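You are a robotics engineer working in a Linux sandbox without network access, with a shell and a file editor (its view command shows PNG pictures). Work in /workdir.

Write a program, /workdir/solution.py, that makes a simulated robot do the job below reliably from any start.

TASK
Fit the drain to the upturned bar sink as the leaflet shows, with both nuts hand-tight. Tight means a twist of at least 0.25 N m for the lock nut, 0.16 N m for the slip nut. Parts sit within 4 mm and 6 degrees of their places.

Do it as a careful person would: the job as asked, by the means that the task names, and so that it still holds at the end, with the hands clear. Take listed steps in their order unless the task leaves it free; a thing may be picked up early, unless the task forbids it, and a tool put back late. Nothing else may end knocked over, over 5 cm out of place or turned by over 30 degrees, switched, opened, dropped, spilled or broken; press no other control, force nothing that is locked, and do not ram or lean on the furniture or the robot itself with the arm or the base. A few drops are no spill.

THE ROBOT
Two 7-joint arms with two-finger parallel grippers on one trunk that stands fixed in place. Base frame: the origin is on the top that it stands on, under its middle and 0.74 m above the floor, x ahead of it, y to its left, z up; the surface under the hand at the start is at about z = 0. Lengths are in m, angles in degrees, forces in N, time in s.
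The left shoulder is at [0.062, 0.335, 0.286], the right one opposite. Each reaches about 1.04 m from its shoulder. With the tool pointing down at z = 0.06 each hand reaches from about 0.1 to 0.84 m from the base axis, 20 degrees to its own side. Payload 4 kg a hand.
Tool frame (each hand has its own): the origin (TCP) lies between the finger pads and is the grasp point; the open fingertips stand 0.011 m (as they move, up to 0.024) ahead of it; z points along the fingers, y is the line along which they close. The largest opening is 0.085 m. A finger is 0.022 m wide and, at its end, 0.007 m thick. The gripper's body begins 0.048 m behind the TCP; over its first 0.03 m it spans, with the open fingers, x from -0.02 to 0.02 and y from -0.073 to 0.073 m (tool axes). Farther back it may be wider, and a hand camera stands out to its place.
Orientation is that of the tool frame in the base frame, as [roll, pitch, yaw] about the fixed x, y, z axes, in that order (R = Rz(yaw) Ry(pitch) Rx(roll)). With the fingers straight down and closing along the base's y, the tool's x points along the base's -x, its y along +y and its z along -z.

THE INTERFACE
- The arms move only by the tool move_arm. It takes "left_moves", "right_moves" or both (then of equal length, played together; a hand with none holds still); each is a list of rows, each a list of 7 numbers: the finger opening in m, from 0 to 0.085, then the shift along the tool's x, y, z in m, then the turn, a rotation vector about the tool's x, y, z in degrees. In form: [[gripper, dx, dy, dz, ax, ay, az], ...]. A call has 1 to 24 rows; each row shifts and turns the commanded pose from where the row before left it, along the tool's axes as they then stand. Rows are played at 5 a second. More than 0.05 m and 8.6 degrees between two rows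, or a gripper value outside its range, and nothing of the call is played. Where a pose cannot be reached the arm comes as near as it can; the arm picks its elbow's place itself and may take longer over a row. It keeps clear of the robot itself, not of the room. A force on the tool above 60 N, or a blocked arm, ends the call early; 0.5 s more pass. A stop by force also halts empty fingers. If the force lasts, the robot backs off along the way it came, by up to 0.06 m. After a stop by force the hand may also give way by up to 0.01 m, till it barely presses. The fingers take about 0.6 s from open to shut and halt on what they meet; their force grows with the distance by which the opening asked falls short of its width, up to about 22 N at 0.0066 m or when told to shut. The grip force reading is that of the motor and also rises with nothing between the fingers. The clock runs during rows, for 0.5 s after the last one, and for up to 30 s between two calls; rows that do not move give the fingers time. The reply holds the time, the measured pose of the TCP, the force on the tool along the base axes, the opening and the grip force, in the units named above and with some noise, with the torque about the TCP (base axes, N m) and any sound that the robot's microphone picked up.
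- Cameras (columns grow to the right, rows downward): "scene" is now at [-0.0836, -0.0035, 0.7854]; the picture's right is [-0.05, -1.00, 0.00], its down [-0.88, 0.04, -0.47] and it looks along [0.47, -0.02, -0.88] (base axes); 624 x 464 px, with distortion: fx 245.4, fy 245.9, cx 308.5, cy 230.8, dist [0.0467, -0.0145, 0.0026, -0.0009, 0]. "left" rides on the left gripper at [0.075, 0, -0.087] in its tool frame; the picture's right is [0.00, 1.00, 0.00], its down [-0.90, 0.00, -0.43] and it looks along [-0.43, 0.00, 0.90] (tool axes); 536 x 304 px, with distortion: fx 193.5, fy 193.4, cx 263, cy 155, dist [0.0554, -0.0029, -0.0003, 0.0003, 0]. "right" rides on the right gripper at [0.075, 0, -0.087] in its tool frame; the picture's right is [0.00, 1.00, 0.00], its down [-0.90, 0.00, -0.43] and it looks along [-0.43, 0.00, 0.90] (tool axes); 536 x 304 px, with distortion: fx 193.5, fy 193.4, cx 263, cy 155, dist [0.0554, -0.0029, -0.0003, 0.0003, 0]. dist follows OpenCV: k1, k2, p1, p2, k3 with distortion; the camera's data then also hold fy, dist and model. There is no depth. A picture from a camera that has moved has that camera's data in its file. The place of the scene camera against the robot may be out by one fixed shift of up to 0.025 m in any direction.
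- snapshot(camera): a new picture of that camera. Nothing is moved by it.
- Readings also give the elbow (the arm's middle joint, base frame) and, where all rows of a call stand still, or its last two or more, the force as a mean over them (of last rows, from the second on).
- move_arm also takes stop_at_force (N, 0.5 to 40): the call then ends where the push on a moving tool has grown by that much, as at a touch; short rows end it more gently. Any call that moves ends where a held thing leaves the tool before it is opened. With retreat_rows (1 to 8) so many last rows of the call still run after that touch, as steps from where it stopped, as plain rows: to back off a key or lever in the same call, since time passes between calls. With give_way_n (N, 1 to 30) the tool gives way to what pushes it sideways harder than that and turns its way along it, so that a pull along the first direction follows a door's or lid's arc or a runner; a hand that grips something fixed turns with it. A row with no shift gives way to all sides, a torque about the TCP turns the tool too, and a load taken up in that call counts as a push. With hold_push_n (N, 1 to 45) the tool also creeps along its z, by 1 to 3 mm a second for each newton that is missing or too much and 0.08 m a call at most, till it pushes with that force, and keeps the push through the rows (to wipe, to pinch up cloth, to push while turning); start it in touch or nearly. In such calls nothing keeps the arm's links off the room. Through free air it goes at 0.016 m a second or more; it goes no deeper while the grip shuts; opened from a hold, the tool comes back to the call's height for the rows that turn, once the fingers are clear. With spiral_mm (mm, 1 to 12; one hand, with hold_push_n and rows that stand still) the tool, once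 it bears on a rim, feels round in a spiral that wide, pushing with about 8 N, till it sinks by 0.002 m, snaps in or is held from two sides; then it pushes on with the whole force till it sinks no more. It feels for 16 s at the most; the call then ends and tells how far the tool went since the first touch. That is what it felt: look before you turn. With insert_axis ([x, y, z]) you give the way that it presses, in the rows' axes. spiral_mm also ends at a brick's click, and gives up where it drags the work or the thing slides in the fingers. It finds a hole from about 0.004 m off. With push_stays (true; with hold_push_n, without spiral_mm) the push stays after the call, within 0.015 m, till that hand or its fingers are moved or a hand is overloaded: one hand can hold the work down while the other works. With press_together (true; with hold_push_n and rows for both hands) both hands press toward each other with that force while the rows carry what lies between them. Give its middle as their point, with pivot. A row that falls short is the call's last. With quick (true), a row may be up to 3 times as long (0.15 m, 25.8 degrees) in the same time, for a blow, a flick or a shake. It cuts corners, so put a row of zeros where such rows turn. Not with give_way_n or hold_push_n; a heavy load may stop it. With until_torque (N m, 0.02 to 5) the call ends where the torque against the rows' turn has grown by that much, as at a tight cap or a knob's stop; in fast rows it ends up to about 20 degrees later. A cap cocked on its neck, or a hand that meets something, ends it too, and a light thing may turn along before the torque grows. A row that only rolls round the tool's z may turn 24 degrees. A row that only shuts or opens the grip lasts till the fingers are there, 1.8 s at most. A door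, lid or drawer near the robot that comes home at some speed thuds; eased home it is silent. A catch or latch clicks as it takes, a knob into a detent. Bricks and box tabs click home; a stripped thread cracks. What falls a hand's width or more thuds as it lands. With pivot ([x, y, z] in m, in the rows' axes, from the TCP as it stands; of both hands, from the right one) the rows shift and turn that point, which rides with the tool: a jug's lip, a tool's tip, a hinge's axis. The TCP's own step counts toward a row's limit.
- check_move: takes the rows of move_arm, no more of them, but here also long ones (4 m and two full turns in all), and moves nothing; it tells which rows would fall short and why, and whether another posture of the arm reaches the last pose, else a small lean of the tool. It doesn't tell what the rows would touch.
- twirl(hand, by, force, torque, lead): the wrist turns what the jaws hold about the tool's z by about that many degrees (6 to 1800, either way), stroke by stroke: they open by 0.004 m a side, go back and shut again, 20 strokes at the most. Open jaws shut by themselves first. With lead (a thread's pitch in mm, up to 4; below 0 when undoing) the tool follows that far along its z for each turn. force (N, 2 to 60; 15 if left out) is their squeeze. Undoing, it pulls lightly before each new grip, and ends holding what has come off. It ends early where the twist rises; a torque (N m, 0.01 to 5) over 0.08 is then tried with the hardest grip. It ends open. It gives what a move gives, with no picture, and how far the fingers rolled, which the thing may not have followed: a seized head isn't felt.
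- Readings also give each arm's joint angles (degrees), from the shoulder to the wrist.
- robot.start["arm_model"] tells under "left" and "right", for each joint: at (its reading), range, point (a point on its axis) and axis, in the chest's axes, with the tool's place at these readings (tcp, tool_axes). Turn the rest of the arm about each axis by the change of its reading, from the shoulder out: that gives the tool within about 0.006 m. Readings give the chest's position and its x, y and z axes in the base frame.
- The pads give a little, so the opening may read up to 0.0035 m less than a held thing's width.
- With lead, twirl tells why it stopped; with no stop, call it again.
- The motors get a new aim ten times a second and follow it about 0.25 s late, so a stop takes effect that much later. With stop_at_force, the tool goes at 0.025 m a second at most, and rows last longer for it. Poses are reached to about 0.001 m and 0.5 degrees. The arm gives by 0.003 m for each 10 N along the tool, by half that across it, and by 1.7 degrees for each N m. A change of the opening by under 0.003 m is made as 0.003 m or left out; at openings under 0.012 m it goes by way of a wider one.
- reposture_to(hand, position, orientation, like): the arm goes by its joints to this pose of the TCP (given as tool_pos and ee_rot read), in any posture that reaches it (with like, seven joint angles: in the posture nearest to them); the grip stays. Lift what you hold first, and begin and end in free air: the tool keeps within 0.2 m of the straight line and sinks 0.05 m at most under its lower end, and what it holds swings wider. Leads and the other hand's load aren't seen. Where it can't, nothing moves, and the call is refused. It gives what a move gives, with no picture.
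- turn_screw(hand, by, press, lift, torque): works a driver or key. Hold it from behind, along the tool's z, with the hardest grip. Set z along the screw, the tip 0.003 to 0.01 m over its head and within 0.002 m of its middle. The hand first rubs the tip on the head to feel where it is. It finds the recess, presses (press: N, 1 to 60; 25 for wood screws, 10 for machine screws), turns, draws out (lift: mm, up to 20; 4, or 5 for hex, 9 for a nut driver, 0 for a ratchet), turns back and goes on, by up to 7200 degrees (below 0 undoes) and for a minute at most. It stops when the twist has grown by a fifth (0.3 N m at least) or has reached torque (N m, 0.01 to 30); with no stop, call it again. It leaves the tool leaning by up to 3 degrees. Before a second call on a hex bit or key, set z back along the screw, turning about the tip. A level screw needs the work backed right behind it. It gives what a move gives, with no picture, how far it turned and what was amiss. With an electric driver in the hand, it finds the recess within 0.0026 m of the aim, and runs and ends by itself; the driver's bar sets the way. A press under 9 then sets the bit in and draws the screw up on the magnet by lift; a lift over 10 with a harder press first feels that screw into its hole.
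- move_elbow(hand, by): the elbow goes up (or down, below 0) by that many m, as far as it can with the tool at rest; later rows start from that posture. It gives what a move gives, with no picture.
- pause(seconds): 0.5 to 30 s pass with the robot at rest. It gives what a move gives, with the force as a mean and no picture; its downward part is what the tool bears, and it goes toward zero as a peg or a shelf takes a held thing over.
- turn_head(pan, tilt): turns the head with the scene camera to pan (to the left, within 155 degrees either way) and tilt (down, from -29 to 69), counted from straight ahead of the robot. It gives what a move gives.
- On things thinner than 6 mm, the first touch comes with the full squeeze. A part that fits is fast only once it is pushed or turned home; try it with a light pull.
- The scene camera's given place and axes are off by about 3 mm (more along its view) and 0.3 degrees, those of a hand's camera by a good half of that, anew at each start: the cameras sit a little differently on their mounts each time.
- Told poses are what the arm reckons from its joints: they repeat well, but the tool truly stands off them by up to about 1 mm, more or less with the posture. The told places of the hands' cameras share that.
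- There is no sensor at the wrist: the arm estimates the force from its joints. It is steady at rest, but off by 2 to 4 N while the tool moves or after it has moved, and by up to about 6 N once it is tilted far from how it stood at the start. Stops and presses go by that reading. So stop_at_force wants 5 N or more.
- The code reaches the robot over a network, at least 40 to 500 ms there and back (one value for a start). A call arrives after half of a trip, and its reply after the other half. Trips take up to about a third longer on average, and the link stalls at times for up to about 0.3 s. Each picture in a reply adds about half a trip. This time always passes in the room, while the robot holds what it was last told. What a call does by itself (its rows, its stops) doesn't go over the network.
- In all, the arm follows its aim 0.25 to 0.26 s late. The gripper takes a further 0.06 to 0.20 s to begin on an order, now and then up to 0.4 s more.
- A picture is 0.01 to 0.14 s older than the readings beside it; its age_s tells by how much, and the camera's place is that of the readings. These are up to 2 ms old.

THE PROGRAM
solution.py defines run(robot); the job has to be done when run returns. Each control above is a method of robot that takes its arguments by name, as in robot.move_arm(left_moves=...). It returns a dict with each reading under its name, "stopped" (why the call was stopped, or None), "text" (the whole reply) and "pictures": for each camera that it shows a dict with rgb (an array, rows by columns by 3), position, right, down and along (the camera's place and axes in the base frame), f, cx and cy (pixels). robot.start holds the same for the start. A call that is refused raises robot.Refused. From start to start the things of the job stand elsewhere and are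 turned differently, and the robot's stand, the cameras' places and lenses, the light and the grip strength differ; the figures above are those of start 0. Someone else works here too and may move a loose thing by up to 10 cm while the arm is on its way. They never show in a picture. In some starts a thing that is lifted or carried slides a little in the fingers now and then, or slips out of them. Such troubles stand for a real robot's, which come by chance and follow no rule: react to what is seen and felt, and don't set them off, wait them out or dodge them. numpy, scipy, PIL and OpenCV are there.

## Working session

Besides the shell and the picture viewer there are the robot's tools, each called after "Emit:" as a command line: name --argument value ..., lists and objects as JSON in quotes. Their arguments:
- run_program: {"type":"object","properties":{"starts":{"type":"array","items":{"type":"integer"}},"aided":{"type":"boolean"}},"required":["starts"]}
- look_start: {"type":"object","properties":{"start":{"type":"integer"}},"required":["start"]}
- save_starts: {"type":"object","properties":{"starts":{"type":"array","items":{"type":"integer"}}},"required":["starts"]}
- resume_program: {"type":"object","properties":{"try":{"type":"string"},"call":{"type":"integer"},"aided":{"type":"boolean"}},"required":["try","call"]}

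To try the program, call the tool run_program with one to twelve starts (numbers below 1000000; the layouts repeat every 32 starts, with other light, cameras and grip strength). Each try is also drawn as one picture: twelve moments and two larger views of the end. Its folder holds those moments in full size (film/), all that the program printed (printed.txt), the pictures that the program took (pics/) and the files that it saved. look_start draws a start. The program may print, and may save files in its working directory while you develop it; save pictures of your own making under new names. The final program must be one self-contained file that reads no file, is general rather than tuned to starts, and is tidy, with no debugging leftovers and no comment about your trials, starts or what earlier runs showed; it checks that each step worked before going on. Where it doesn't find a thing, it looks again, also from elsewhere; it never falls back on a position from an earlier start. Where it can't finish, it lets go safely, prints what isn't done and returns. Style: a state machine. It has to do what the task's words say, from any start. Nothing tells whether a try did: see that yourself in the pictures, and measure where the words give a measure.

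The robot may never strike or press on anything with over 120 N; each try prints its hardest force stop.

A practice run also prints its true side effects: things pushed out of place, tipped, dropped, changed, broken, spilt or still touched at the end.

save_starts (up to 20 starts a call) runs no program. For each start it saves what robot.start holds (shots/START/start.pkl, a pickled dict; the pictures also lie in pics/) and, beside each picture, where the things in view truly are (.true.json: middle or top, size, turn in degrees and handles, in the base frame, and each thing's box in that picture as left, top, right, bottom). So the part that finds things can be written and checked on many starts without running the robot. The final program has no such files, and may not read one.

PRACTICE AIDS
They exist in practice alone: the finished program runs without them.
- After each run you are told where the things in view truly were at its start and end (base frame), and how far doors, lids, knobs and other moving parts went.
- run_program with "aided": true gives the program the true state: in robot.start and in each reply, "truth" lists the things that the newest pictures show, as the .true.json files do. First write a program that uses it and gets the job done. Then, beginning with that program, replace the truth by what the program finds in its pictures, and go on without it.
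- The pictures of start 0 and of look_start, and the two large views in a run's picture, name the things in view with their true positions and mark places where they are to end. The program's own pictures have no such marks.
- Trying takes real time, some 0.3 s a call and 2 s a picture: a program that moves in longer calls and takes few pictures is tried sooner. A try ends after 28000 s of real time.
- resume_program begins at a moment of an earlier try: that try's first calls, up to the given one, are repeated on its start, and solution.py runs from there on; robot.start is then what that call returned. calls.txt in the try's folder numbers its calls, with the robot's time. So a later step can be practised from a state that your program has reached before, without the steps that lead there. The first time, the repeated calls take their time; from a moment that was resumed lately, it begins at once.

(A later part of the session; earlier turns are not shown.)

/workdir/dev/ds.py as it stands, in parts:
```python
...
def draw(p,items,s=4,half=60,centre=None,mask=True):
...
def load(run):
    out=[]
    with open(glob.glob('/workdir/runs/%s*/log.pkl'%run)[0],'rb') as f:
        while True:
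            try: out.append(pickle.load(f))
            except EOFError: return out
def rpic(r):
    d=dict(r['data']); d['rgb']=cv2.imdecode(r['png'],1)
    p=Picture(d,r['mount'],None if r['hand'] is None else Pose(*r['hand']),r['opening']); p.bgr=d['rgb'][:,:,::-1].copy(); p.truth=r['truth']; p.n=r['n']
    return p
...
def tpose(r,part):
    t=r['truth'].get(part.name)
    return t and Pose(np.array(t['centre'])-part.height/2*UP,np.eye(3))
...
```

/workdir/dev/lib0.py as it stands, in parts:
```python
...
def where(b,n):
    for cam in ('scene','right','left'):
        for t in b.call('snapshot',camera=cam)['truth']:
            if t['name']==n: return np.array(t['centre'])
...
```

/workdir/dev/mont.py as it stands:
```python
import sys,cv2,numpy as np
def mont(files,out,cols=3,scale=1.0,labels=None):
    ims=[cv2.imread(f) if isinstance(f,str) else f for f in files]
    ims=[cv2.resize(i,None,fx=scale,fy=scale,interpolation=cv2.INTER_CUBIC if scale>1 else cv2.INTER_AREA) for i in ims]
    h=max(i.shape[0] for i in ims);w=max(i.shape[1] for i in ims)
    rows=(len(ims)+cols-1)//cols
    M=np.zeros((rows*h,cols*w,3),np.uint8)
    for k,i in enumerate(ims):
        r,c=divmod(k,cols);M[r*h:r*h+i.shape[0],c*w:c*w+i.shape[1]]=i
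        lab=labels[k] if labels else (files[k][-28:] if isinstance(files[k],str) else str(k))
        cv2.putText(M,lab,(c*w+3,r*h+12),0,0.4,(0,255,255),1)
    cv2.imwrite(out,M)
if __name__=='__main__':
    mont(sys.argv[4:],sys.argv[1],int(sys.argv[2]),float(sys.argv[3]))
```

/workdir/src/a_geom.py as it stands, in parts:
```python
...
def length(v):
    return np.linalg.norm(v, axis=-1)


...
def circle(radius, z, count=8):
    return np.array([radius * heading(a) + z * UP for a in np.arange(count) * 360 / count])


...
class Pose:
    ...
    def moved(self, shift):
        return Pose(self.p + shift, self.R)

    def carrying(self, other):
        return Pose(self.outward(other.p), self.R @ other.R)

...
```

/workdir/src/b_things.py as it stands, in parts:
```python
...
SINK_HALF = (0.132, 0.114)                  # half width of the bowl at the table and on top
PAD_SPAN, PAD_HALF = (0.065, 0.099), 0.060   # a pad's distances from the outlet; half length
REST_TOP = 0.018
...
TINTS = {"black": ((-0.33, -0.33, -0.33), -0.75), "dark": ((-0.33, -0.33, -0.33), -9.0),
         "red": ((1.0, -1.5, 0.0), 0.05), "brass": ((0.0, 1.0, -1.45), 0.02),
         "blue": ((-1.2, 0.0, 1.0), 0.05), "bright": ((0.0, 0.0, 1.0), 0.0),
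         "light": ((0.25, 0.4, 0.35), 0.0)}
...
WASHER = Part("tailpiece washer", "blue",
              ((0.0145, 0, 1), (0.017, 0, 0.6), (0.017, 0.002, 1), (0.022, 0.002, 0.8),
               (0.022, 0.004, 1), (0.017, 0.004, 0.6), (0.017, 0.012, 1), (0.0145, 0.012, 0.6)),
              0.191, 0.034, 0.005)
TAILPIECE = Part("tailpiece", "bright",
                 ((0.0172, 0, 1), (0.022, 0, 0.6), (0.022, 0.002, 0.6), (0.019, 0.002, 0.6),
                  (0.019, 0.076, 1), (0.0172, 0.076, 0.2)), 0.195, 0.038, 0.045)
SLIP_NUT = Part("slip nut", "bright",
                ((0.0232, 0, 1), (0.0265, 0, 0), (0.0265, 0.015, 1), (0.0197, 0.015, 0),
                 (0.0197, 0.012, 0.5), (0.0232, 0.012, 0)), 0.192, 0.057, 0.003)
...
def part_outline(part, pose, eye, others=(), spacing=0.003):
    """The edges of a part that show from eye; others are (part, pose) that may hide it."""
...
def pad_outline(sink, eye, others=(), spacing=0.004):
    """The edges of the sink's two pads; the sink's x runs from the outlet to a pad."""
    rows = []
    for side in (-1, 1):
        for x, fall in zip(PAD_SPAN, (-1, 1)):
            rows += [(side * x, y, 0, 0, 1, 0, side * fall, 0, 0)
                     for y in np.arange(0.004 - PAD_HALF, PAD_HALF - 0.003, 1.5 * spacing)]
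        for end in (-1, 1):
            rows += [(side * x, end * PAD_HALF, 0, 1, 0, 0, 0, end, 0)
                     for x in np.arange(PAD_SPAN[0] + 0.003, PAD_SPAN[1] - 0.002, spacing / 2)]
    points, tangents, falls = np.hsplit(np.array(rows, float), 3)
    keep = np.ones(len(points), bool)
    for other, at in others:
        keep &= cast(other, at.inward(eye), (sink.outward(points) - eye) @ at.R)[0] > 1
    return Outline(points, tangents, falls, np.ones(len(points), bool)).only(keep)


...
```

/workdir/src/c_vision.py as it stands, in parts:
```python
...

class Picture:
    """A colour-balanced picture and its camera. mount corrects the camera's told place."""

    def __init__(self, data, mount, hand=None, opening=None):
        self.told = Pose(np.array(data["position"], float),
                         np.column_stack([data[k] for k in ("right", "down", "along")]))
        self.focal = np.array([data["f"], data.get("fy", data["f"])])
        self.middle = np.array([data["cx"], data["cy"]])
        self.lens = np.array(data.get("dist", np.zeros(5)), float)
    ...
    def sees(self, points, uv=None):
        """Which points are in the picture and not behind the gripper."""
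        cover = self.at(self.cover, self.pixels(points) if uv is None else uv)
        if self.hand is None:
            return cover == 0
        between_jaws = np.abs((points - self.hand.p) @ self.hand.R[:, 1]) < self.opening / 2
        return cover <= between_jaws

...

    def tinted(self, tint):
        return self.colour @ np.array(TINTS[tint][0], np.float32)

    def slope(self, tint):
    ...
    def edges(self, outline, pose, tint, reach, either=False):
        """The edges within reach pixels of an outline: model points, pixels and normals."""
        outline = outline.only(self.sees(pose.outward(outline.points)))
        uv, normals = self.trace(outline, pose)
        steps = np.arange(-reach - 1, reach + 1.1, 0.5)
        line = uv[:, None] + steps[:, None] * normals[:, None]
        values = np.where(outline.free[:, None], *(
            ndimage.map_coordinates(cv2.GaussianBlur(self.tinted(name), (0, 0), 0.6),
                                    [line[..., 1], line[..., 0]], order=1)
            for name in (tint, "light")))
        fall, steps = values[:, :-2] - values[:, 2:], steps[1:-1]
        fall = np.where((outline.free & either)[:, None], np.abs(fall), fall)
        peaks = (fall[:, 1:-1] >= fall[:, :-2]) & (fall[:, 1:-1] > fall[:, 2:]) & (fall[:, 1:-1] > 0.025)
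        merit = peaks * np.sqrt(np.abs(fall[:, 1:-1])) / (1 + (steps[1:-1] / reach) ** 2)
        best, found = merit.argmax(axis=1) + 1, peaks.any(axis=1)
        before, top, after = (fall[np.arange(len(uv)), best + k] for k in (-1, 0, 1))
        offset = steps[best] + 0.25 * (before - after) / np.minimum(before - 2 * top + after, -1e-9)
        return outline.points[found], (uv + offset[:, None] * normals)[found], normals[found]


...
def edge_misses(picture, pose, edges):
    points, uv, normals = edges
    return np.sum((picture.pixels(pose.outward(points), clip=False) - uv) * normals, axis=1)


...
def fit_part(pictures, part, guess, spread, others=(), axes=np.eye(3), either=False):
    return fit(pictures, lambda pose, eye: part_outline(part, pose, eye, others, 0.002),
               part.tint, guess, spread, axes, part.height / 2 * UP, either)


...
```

View /workdir/dev/m.png

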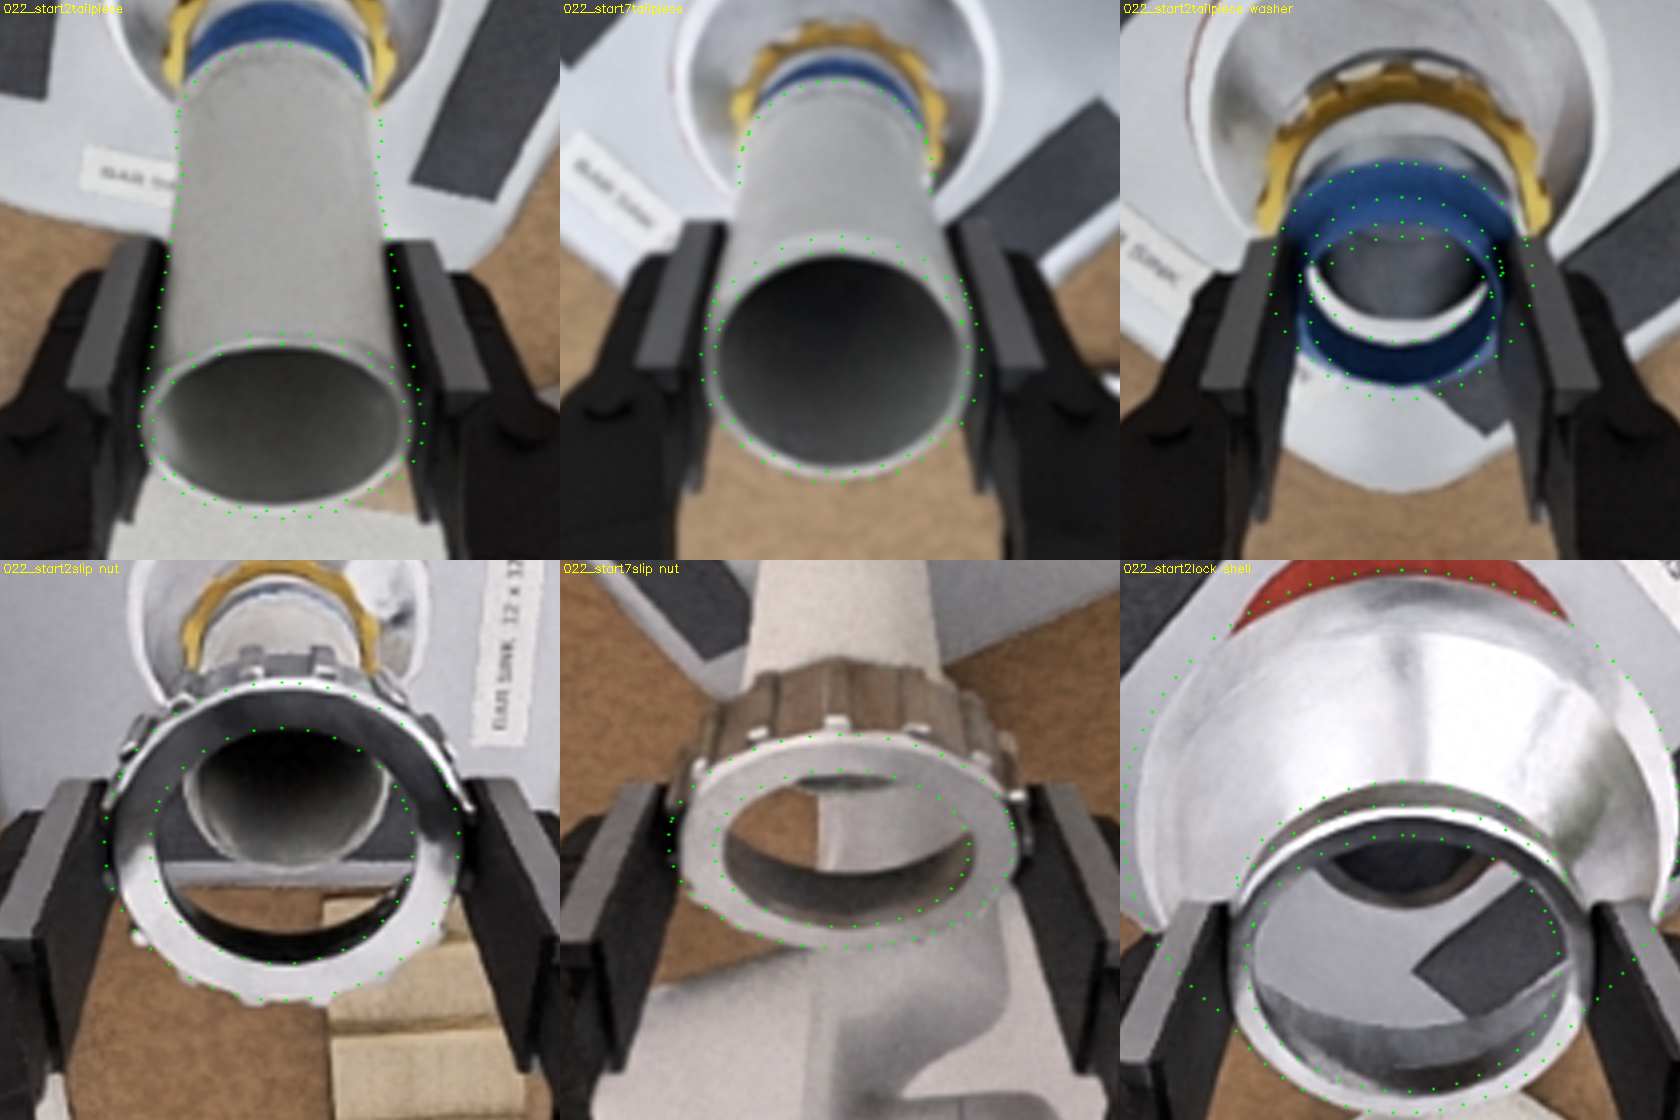

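```bash
cd /workdir && python3 - <<'E'
s=open('src/b_things.py').read()
s=s.replace("PAD_SPAN, PAD_HALF = (0.065, 0.099), 0.060 ","PAD_SPAN, PAD_HALF = (0.0647, 0.0985), 0.0596")
s=s.replace("(side * x, y, 0, 0, 1","(side * x, y, 0.0008, 0, 1").replace("(side * x, end * PAD_HALF, 0, 1","(side * x, end * PAD_HALF, 0.0008, 1")
open('src/b_things.py','w').write(s)
s=open('src/c_vision.py').read()
s=s.replace('''    def tinted(self, tint):
        return self.colour @ np.array(TINTS[tint][0], np.float32)
''','''    def tinted(self, tint, power=1.0):
        return self.colour ** power @ np.array(TINTS[tint][0], np.float32)
''')
s=s.replace("cv2.GaussianBlur(self.tinted(name), (0, 0), 0.6)","cv2.GaussianBlur(self.tinted(name, POWER), (0, 0), 0.6)")
s=s.replace("class Picture:","POWER = 1.0\n\n\nclass Picture:")
open('src/c_vision.py','w').write(s)
E
cat > dev/cal.py <<'E'
import sys;sys.path.insert(0,'dev')
import ds
from ds import *
from scipy.optimize import least_squares
ds.POWER=float(sys.argv[2]); RUNS=sys.argv[3:]
part=globals()[sys.argv[1]]
recs=[r for run in RUNS for r in load(run) if r['hand'] is not None and np.any(r['mount']) and part.name in r['truth'] and r['truth'][part.name]['tilt']==0]
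P=[]
for r in recs:
    T=tpose(r,part); held=r['load'] and r['part']==part.name
    if held: T=Pose(*r['hand']).carrying(Pose(*r['held']))
    elif T.p[2]<0.01: T.p[2]=0
    elif abs(T.p[2]-REST_TOP)<0.003: T.p[2]=REST_TOP
    else: continue
    p=rpic(r); d=length(p.camera.p-T.p)
    if d<0.3 and p.sees(T.p+circle(part.radius,0)).mean()>(0.3 if held else 0.8): P.append((p,T,held,d))
if part in (WASHER,TAILPIECE,SLIP_NUT): part.profile[:,0]*=0.965
for it in range(3):
    radii=sorted(set(part.profile[:,0])); zs=sorted(set(part.profile[:,1])); data=[]
    for p,T,held,d in P:
        pose,m=fit_part([p],part,T,(0.001,0.001,1e-6,1e-3,1e-3,1e-3),either=held)
        o=part_outline(part,pose,p.camera.p,(),0.002); e=p.edges(o,pose,part.tint,1.5,held)
        free=np.array([o.free[np.argmin(length(o.points-q))] for q in e[0]])
        data.append((p,pose,e,free,held,d,m))
    def model(pts,x):
        r=length(pts[:,:2]); r2=np.interp(r,radii,np.array(radii)+x[:len(radii)]); z2=np.interp(pts[:,2],zs,np.array(zs)+np.r_[0,x[len(radii):len(radii)+len(zs)-1]])
        return np.column_stack([pts[:,:2]*(r2/r)[:,None],z2])
    n=len(radii)+len(zs)-1
    def res(x):
        out=[]
        for k,(p,pose,e,free,held,d,m) in enumerate(data):
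            out.append((3 if held else 1)*(edge_misses(p,pose.moved(np.r_[x[n+2+2*k:n+4+2*k],0]*1e-3),(model(e[0],x*1e-3),e[1],e[2]))+np.where(free,x[n]*(not held),x[n+1])))
        return np.concatenate(out+[x[:n]*1,x[n:n+2]*1])
    s=least_squares(res,np.zeros(n+2+2*len(data)),loss='soft_l1',f_scale=0.5)
    q=model(np.column_stack([part.profile[:,0],0*part.profile[:,0],part.profile[:,1]]),s.x*1e-3); part.profile[:,0]=q[:,0].round(5); part.profile[:,1]=q[:,2].round(5)
print(part.name,'r',np.round(np.array(radii)*1000+s.x[:len(radii)],1),'z',np.round(np.array(zs[1:])*1000+s.x[len(radii):n],1),'dil',np.round(s.x[n:n+2],2),'med',np.median(np.abs(s.fun)).round(2),'match table %.2f held %.2f'%(np.mean([d[6] for d in data if not d[4]]),np.mean([d[6] for d in data if d[4]])))
sel=[d for d in data if not d[4]][-1:]+[d for d in data if d[4]][::3][-2:]
mont([draw(p,[(part_outline(part,pose,p.camera.p,(),0.004),pose)],4,55,None,False) for p,pose,e,free,held,d,m in sel],'/tmp/m_%s.png'%sys.argv[1],3,1)
E
for pw in 2.2 1.0; do echo power $pw; for p in RING SHELL LOCK_NUT WASHER SLIP_NUT TAILPIECE; do python3 dev/cal.py $p $pw 020 022_start2 022_start7; done; done; python3 dev/mont.py dev/m.png 1 1 /tmp/m_LOCK_NUT.png /tmp/m_WASHER.png /tmp/m_SLIP_NUT.png /tmp/m_TAILPIECE.png
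```

```text
power 2.2
friction ring r [42.9 54. ] z [1.6] dil [-0.06  0.  ] med 0.42 match table 0.98 held 0.95
lock shell r [24.2 28.9 49.  53.1] z [ 2.9 32.8 41.6] dil [ 0.09 -0.17] med 0.4 match table 0.90 held 0.79
lock nut r [24.2 26.9] z [9.7] dil [-0.03  0.44] med 0.44 match table 0.85 held 0.73
tailpiece washer r [15.3 16.5 22.4] z [ 3.2  3.2 12. ] dil [-0.39 -0.07] med 0.33 match table 0.79 held 0.42
slip nut r [20.1 22.2 26.2] z [14.6 14.5] dil [0.39 0.49] med 0.36 match table 0.87 held 0.58
tailpiece r [16.2 18.6 22. ] z [76.4] dil [ 0.06 -0.24] med 0.41 match table 0.80 held 0.69
power 1.0
friction ring r [43.1 54. ] z [1.6] dil [ 0.09 -0.  ] med 0.27 match table 0.98 held 0.96
lock shell r [24.  28.7 49.  52.8] z [ 4.1 33.6 42.3] dil [ 0.34 -0.01] med 0.43 match table 0.89 held 0.79
lock nut r [24.3 27.2] z [9.1] dil [0.67 0.55] med 0.5 match table 0.88 held 0.71
tailpiece washer r [15.5 16.  22.1] z [ 2.1  3.3 11. ] dil [0.25 0.08] med 0.25 match table 0.79 held 0.42
slip nut r [20.  22.3 26.2] z [13.9 14.8] dil [0.66 0.62] med 0.32 match table 0.86 held 0.54
tailpiece r [16.5 18.6 22.2] z [-0.  76.4] dil [0.16 0.44] med 0.36 match table 0.87 held 0.78
```

View /workdir/dev/m.png

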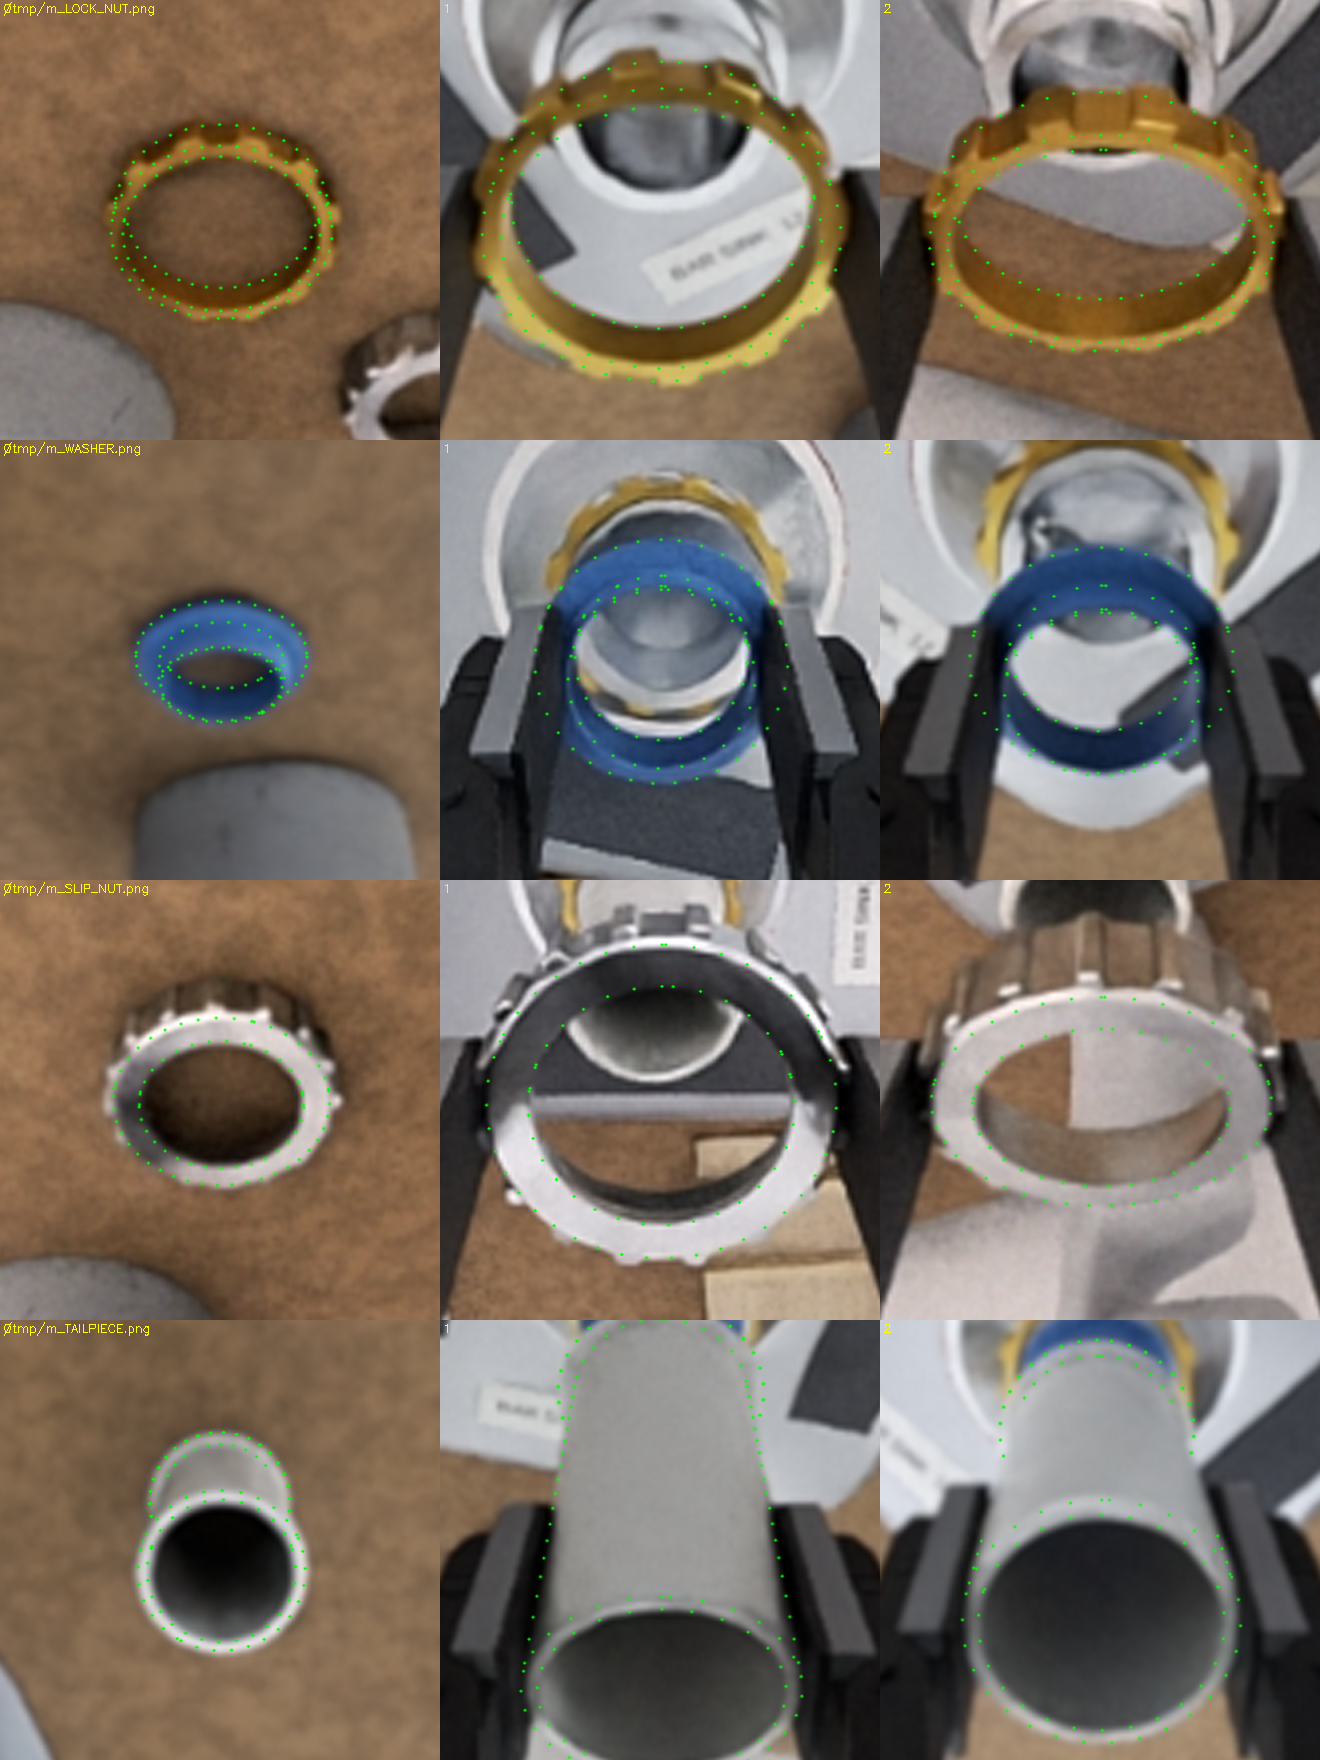

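```bash
cd /workdir; ls; ls src dev runs | head -100; wc -l src/*; cat dev/build.sh
```

```text
dev
pics
runs
shots
solution.py
src
start0
dev:
build.sh
cal.py
calpad.py
ds.py
fake.py
lay.py
lay.txt
lib0.py
m.png
mont.py
t.py
vis.py
x1.py
x_truth.py
z_dev.py

runs:
002_start1
004_start0
005_start0
006_start0
007_start0
008_start13
009_start13
010_start13
011_start1
011_start11
011_start13
011_start15
011_start2
011_start5
012_start13
013_start13
014_start13
015_start13
016_start13
017_start13
018_start13
019_start0
020_start1
021_start1
022_start2
022_start7

src:
a_geom.py
b_things.py
c_vision.py
d_room.py
e_arm.py
f_eyes.py
g_job.py
  122 src/a_geom.py
  170 src/b_things.py
  230 src/c_vision.py
  123 src/d_room.py
  309 src/e_arm.py
  142 src/f_eyes.py
  512 src/g_job.py
 1608 total
#!/bin/bash
# build.sh final | dev [extra files]
cd /workdir
if [ "$1" = final ]; then cat src/[a-z]_*.py > solution.py; else shift; cat src/[a-z]_*.py dev/z_dev.py "$@" > solution.py; fi
python3 -c "import ast;ast.parse(open('solution.py').read())" && wc -l solution.py
```

```bash
cd /workdir; cat src/a_geom.py src/b_things.py
```

```text
"""Fit the strainer drain to the upturned bar sink, in the leaflet's order.

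Every part of the drain is a turned shape, so it is found by matching the outline of its
profile to the pictures. The sink is found by the two dark pads beside its outlet.
Lengths are in m and angles in degrees, in the base frame unless stated otherwise.
"""
import itertools
from dataclasses import dataclass

import cv2
import numpy as np
from scipy import ndimage
from scipy.spatial import ConvexHull
from scipy.spatial.transform import Rotation

UP = np.array([0.0, 0.0, 1.0])
HANDS = ("left", "right")


# ---------------------------------------------------------------------------- geometry

def length(v):
    return np.linalg.norm(v, axis=-1)


def unit(v):
    return v / (length(v)[..., None] + 1e-12)


def heading(angle):
    return np.array([np.cos(np.radians(angle)), np.sin(np.radians(angle)), 0.0])


def bearing(v):
    return np.degrees(np.arctan2(v[1], v[0]))


def wrap(angle):
    return (angle + 180) % 360 - 180


def angle_between(a, b):
    return np.degrees(np.arccos(np.clip(unit(a) @ unit(b), -1, 1)))


def turn(vector):
    """The rotation matrix of a rotation vector in degrees."""
    return cv2.Rodrigues(np.radians(np.asarray(vector, float)))[0]


def frame_along(axis):
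    """Axes whose z is the given direction."""
    side = unit(np.cross(axis, [0.0, 1.0, 0.0] if abs(axis[1]) < 0.9 else [1.0, 0.0, 0.0]))
    return np.column_stack([side, np.cross(axis, side), axis])


def tipped_to(axis):
    """The least rotation that takes the vertical to this direction."""
    return turn(unit(np.cross(UP, axis)) * angle_between(UP, axis))


def grid(reach, step, axes):
    """Shifts along two axes, within reach."""
    steps = np.arange(-round(reach / step), round(reach / step) + 1) * step
    return np.array(list(itertools.product(steps, steps))) @ np.asarray(axes, float)


def attitude(yaw, lean=0.0):
    """Tool axes: fingers down, camera toward yaw, then leaned about the closing line.

    A positive lean swings the fingers toward yaw and so raises the camera."""
    ahead = heading(yaw)
    return np.column_stack([ahead, np.cross(-UP, ahead), -UP]) @ turn([0, lean, 0])


def circle(radius, z, count=8):
    return np.array([radius * heading(a) + z * UP for a in np.arange(count) * 360 / count])


@dataclass
class Pose:
    p: np.ndarray
    R: np.ndarray

    def outward(self, points):
        """From this pose's axes to those that it is given in."""
        return np.asarray(points) @ self.R.T + self.p

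    def inward(self, points):
        return (np.asarray(points) - self.p) @ self.R

    def moved(self, shift):
        return Pose(self.p + shift, self.R)

    def carrying(self, other):
        return Pose(self.outward(other.p), self.R @ other.R)

    def seen_from(self, other):
        return Pose(other.inward(self.p), other.R.T @ self.R)

    def toward(self, other, share):
        swing = Rotation.from_matrix(self.R.T @ other.R).as_rotvec(degrees=True)
        return Pose(self.p + share * (other.p - self.p), self.R @ turn(share * swing))

    def apart(self, other):
        """Distance and angle to another pose."""
        cosine = (np.trace(self.R.T @ other.R) - 1) / 2
        return length(other.p - self.p), np.degrees(np.arccos(np.clip(cosine, -1, 1)))

    @property
    def axis(self):
        return self.R[:, 2]

    @property
    def yaw(self):
        return bearing(self.R[:, 1]) + 90

    @property
    def lean(self):
        return np.degrees(np.arctan2(self.axis @ heading(self.yaw), -self.axis[2]))


# ---------------------------------------------------------------------------- the things

SINK_TOP = 0.127
SINK_HALF = (0.132, 0.114)                  # half width of the bowl at the table and on top
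PAD_SPAN, PAD_HALF = (0.0647, 0.0985), 0.0596  # a pad's distances from the outlet; half length
REST_TOP = 0.018
OUTLET_TOP = 0.193
PITCH = 0.0022

# Weights of red, green and blue that make a material stand out, and the level it passes.
TINTS = {"black": ((-0.33, -0.33, -0.33), -0.75), "dark": ((-0.33, -0.33, -0.33), -9.0),
         "red": ((1.0, -1.5, 0.0), 0.05), "brass": ((0.0, 1.0, -1.45), 0.02),
         "blue": ((-1.2, 0.0, 1.0), 0.05), "bright": ((0.0, 0.0, 1.0), 0.0),
         "light": ((0.25, 0.4, 0.35), 0.0)}


@dataclass(eq=False)
class Part:
    """A turned part. Its origin is the middle of its foot, the right way up."""
    name: str
    tint: str
    profile: tuple      # corners (radius, height, tone of the face to the next corner)
    seat: float         # height of its foot where it is put on
    width: float = 0.0  # what the jaws close on
    grip: float = 0.0   # height of the fingertips over its foot

    def __post_init__(self):
        self.profile = np.array(self.profile, float)
        self.radius, self.height = self.profile[:, :2].max(axis=0)


def band(inner, outer, height, wall=1.0):
    return (inner, 0, 1), (outer, 0, wall), (outer, height, 1), (inner, height, wall)


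OUTLET = Part("outlet", "bright", ((0, 0, 1), (0.0425, 0, 1), (0.0425, 0.010, 1),
                                   (0.023, 0.037, 1), (0.023, 0.066, 1), (0, 0.066, 1)), SINK_TOP)
GASKET = Part("rubber gasket", "black", band(0.043, 0.054, 0.003), 0.127, 0.011)
RING = Part("friction ring", "red", band(0.043, 0.054, 0.002), 0.130, 0.011)
SHELL = Part("lock shell", "bright",
             ((0.049, 0, 1), (0.0535, 0, 1), (0.0535, 0.006, 1), (0.0285, 0.034, 0.6),
              (0.0285, 0.042, 1), (0.0238, 0.042, 0), (0.0238, 0.034, 0)), 0.132, 0.057, 0.033)
LOCK_NUT = Part("lock nut", "brass", band(0.0232, 0.0262, 0.009, 0.5), 0.183, 0.057, 0.0015)
WASHER = Part("tailpiece washer", "blue",
              ((0.0145, 0, 1), (0.017, 0, 0.6), (0.017, 0.002, 1), (0.022, 0.002, 0.8),
               (0.022, 0.004, 1), (0.017, 0.004, 0.6), (0.017, 0.012, 1), (0.0145, 0.012, 0.6)),
              0.191, 0.034, 0.005)
TAILPIECE = Part("tailpiece", "bright",
                 ((0.0172, 0, 1), (0.022, 0, 0.6), (0.022, 0.002, 0.6), (0.019, 0.002, 0.6),
                  (0.019, 0.076, 1), (0.0172, 0.076, 0.2)), 0.195, 0.038, 0.045)
SLIP_NUT = Part("slip nut", "bright",
                ((0.0232, 0, 1), (0.0265, 0, 0), (0.0265, 0.015, 1), (0.0197, 0.015, 0),
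                 (0.0197, 0.012, 0.5), (0.0232, 0.012, 0)), 0.192, 0.057, 0.003)
PARTS = (GASKET, RING, SHELL, LOCK_NUT, WASHER, TAILPIECE, SLIP_NUT)
RINGS = (GASKET, RING)
WALL = 0.0485       # from the middle of a ring to the middle of its wall
TIGHT_SEAT = {LOCK_NUT: 0.174, SLIP_NUT: 0.185}


def cast(part, origin, rays):
    """How far along each ray the part is met (in its own frame), and that face's tone."""
    r0, z0, tone = part.profile.T[:, :, None]
    r1, z1, _ = np.roll(part.profile, -1, axis=0).T[:, :, None]
    flat = z0 == z1
    with np.errstate(all="ignore"):
        t = (z0 - origin[2]) / rays[:, 2]
        r = np.hypot(origin[0] + t * rays[:, 0], origin[1] + t * rays[:, 1])
        depth = np.where(flat & ((r - r0) * (r - r1) <= 0) & (t > 0), t, np.inf)
        slope = (r1 - r0) / (z1 - z0)
        level = r0 + slope * (origin[2] - z0)
        a = rays[:, 0] ** 2 + rays[:, 1] ** 2 - (slope * rays[:, 2]) ** 2
        b = rays[:, :2] @ origin[:2] - slope * rays[:, 2] * level
        root = np.sqrt(b * b - a * (origin[:2] @ origin[:2] - level ** 2))
        for t in ((-b - root) / a, (-b + root) / a):
            z = origin[2] + t * rays[:, 2]
            met = ~flat & ((z - z0) * (z - z1) <= 0) & (t > 0) & (t < depth)
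            depth = np.where(met, t, depth)
    nearest = depth.min(axis=0)
    return nearest, np.where(np.isfinite(nearest), tone[depth.argmin(axis=0), 0], 0.0)


@dataclass
class Outline:
    """Points on visible edges, in the thing's own frame."""
    points: np.ndarray
    tangents: np.ndarray
    falls: np.ndarray   # the way across the edge in which the tint gets weaker
    free: np.ndarray    # true where the edge borders on whatever lies behind the thing

    def only(self, keep):
        return Outline(self.points[keep], self.tangents[keep], self.falls[keep], self.free[keep])


def part_outline(part, pose, eye, others=(), spacing=0.003):
    """The edges of a part that show from eye; others are (part, pose) that may hide it."""
    origin = pose.inward(eye)
    points, tangents = [], []
    for (r0, z0, _), (r1, z1, _) in zip(part.profile, np.roll(part.profile, -1, axis=0)):
        angles = np.arange(0, 2 * np.pi, spacing / r0)
        spokes = np.column_stack([np.cos(angles), np.sin(angles), 0 * angles])
        points.append(r0 * spokes + z0 * UP)
        tangents.append(np.cross(UP, spokes))
        if abs(z1 - z0) < spacing:
            continue
        cosine = (r0 + (r1 - r0) / (z1 - z0) * (origin[2] - z0)) / (length(origin[:2]) + 1e-9)
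        for side in (-1, 1) if abs(cosine) < 1 else ():
            spoke = heading(bearing(origin) + side * np.degrees(np.arccos(cosine)))
            start, run = r0 * spoke + z0 * UP, (r1 - r0) * spoke + (z1 - z0) * UP
            shares = np.arange(spacing / 2, length(run), spacing)[:, None] / length(run)
            points.append(start + shares * run)
            tangents.append(np.tile(unit(run), (len(shares), 1)))
    points, tangents = np.vstack(points), np.vstack(tangents)
    rays = points - origin
    across = unit(np.cross(rays, tangents))
    (depth_a, tone_a), (depth_b, tone_b) = (cast(part, origin, rays + s * across)
                                            for s in (-1e-4, 1e-4))
    keep = np.abs(np.minimum(depth_a, depth_b) - 1) * length(rays) < 0.004
    keep &= np.abs(tone_a - tone_b) > 0.3
    for other, at in others:
        keep &= cast(other, at.inward(eye), rays @ pose.R.T @ at.R)[0] > 0.995
    falls = across * np.sign(tone_a - tone_b)[:, None]
    return Outline(points, tangents, falls, np.isinf(np.maximum(depth_a, depth_b))).only(keep)


def pad_outline(sink, eye, others=(), spacing=0.004):
    """The edges of the sink's two pads; the sink's x runs from the outlet to a pad."""
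    rows = []
    for side in (-1, 1):
        for x, fall in zip(PAD_SPAN, (-1, 1)):
            rows += [(side * x, y, 0.0008, 0, 1, 0, side * fall, 0, 0)
                     for y in np.arange(0.004 - PAD_HALF, PAD_HALF - 0.003, 1.5 * spacing)]
        for end in (-1, 1):
            rows += [(side * x, end * PAD_HALF, 0.0008, 1, 0, 0, 0, end, 0)
                     for x in np.arange(PAD_SPAN[0] + 0.003, PAD_SPAN[1] - 0.002, spacing / 2)]
    points, tangents, falls = np.hsplit(np.array(rows, float), 3)
    keep = np.ones(len(points), bool)
    for other, at in others:
        keep &= cast(other, at.inward(eye), (sink.outward(points) - eye) @ at.R)[0] > 1
    return Outline(points, tangents, falls, np.ones(len(points), bool)).only(keep)


# ---------------------------------------------------------------------------- the gripper

WIDEST = 0.085
PAD_WIDTH = 0.022
PALM = -0.048
CAMERA = np.array([0.075, 0.0, -0.087])
CAMERA_VIEW = unit(np.array([-0.43, 0.0, 0.90]))


def fingertip(opening):
    """How far the fingertips stand ahead of the TCP."""
    return np.interp(opening, [0, 0.02, 0.034, 0.044, 0.058, 0.07, 0.085],
                     [0.024, 0.0243, 0.0232, 0.0222, 0.0195, 0.0165, 0.011])


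def gripper_blocks(opening):
    """Corners of the convex blocks of the fingers, knuckles and palm, in the tool frame."""
    tip, inner = fingertip(opening), opening / 2
    knuckle = 0.056 + 0.2 * opening
    slices = (((0.011, inner, inner + 0.007, tip), (0.012, inner, inner + 0.015, tip - 0.02),
               (0.013, inner, inner + 0.018, tip - 0.04)),
              ((0.02, inner, inner + 0.024, tip - 0.04), (0.02, 0.01, knuckle, tip - 0.066),
               (0.02, 0.01, knuckle, -0.078)),
              ((0.02, 0, 0.04, PALM), (0.036, 0, 0.04, -0.08)))
    return [np.array([(sx * x, side * y, z) for x, y0, y1, z in block
                      for sx in (-1, 1) for y in (y0, y1)])
            for block in slices for side in (-1, 1)]
```

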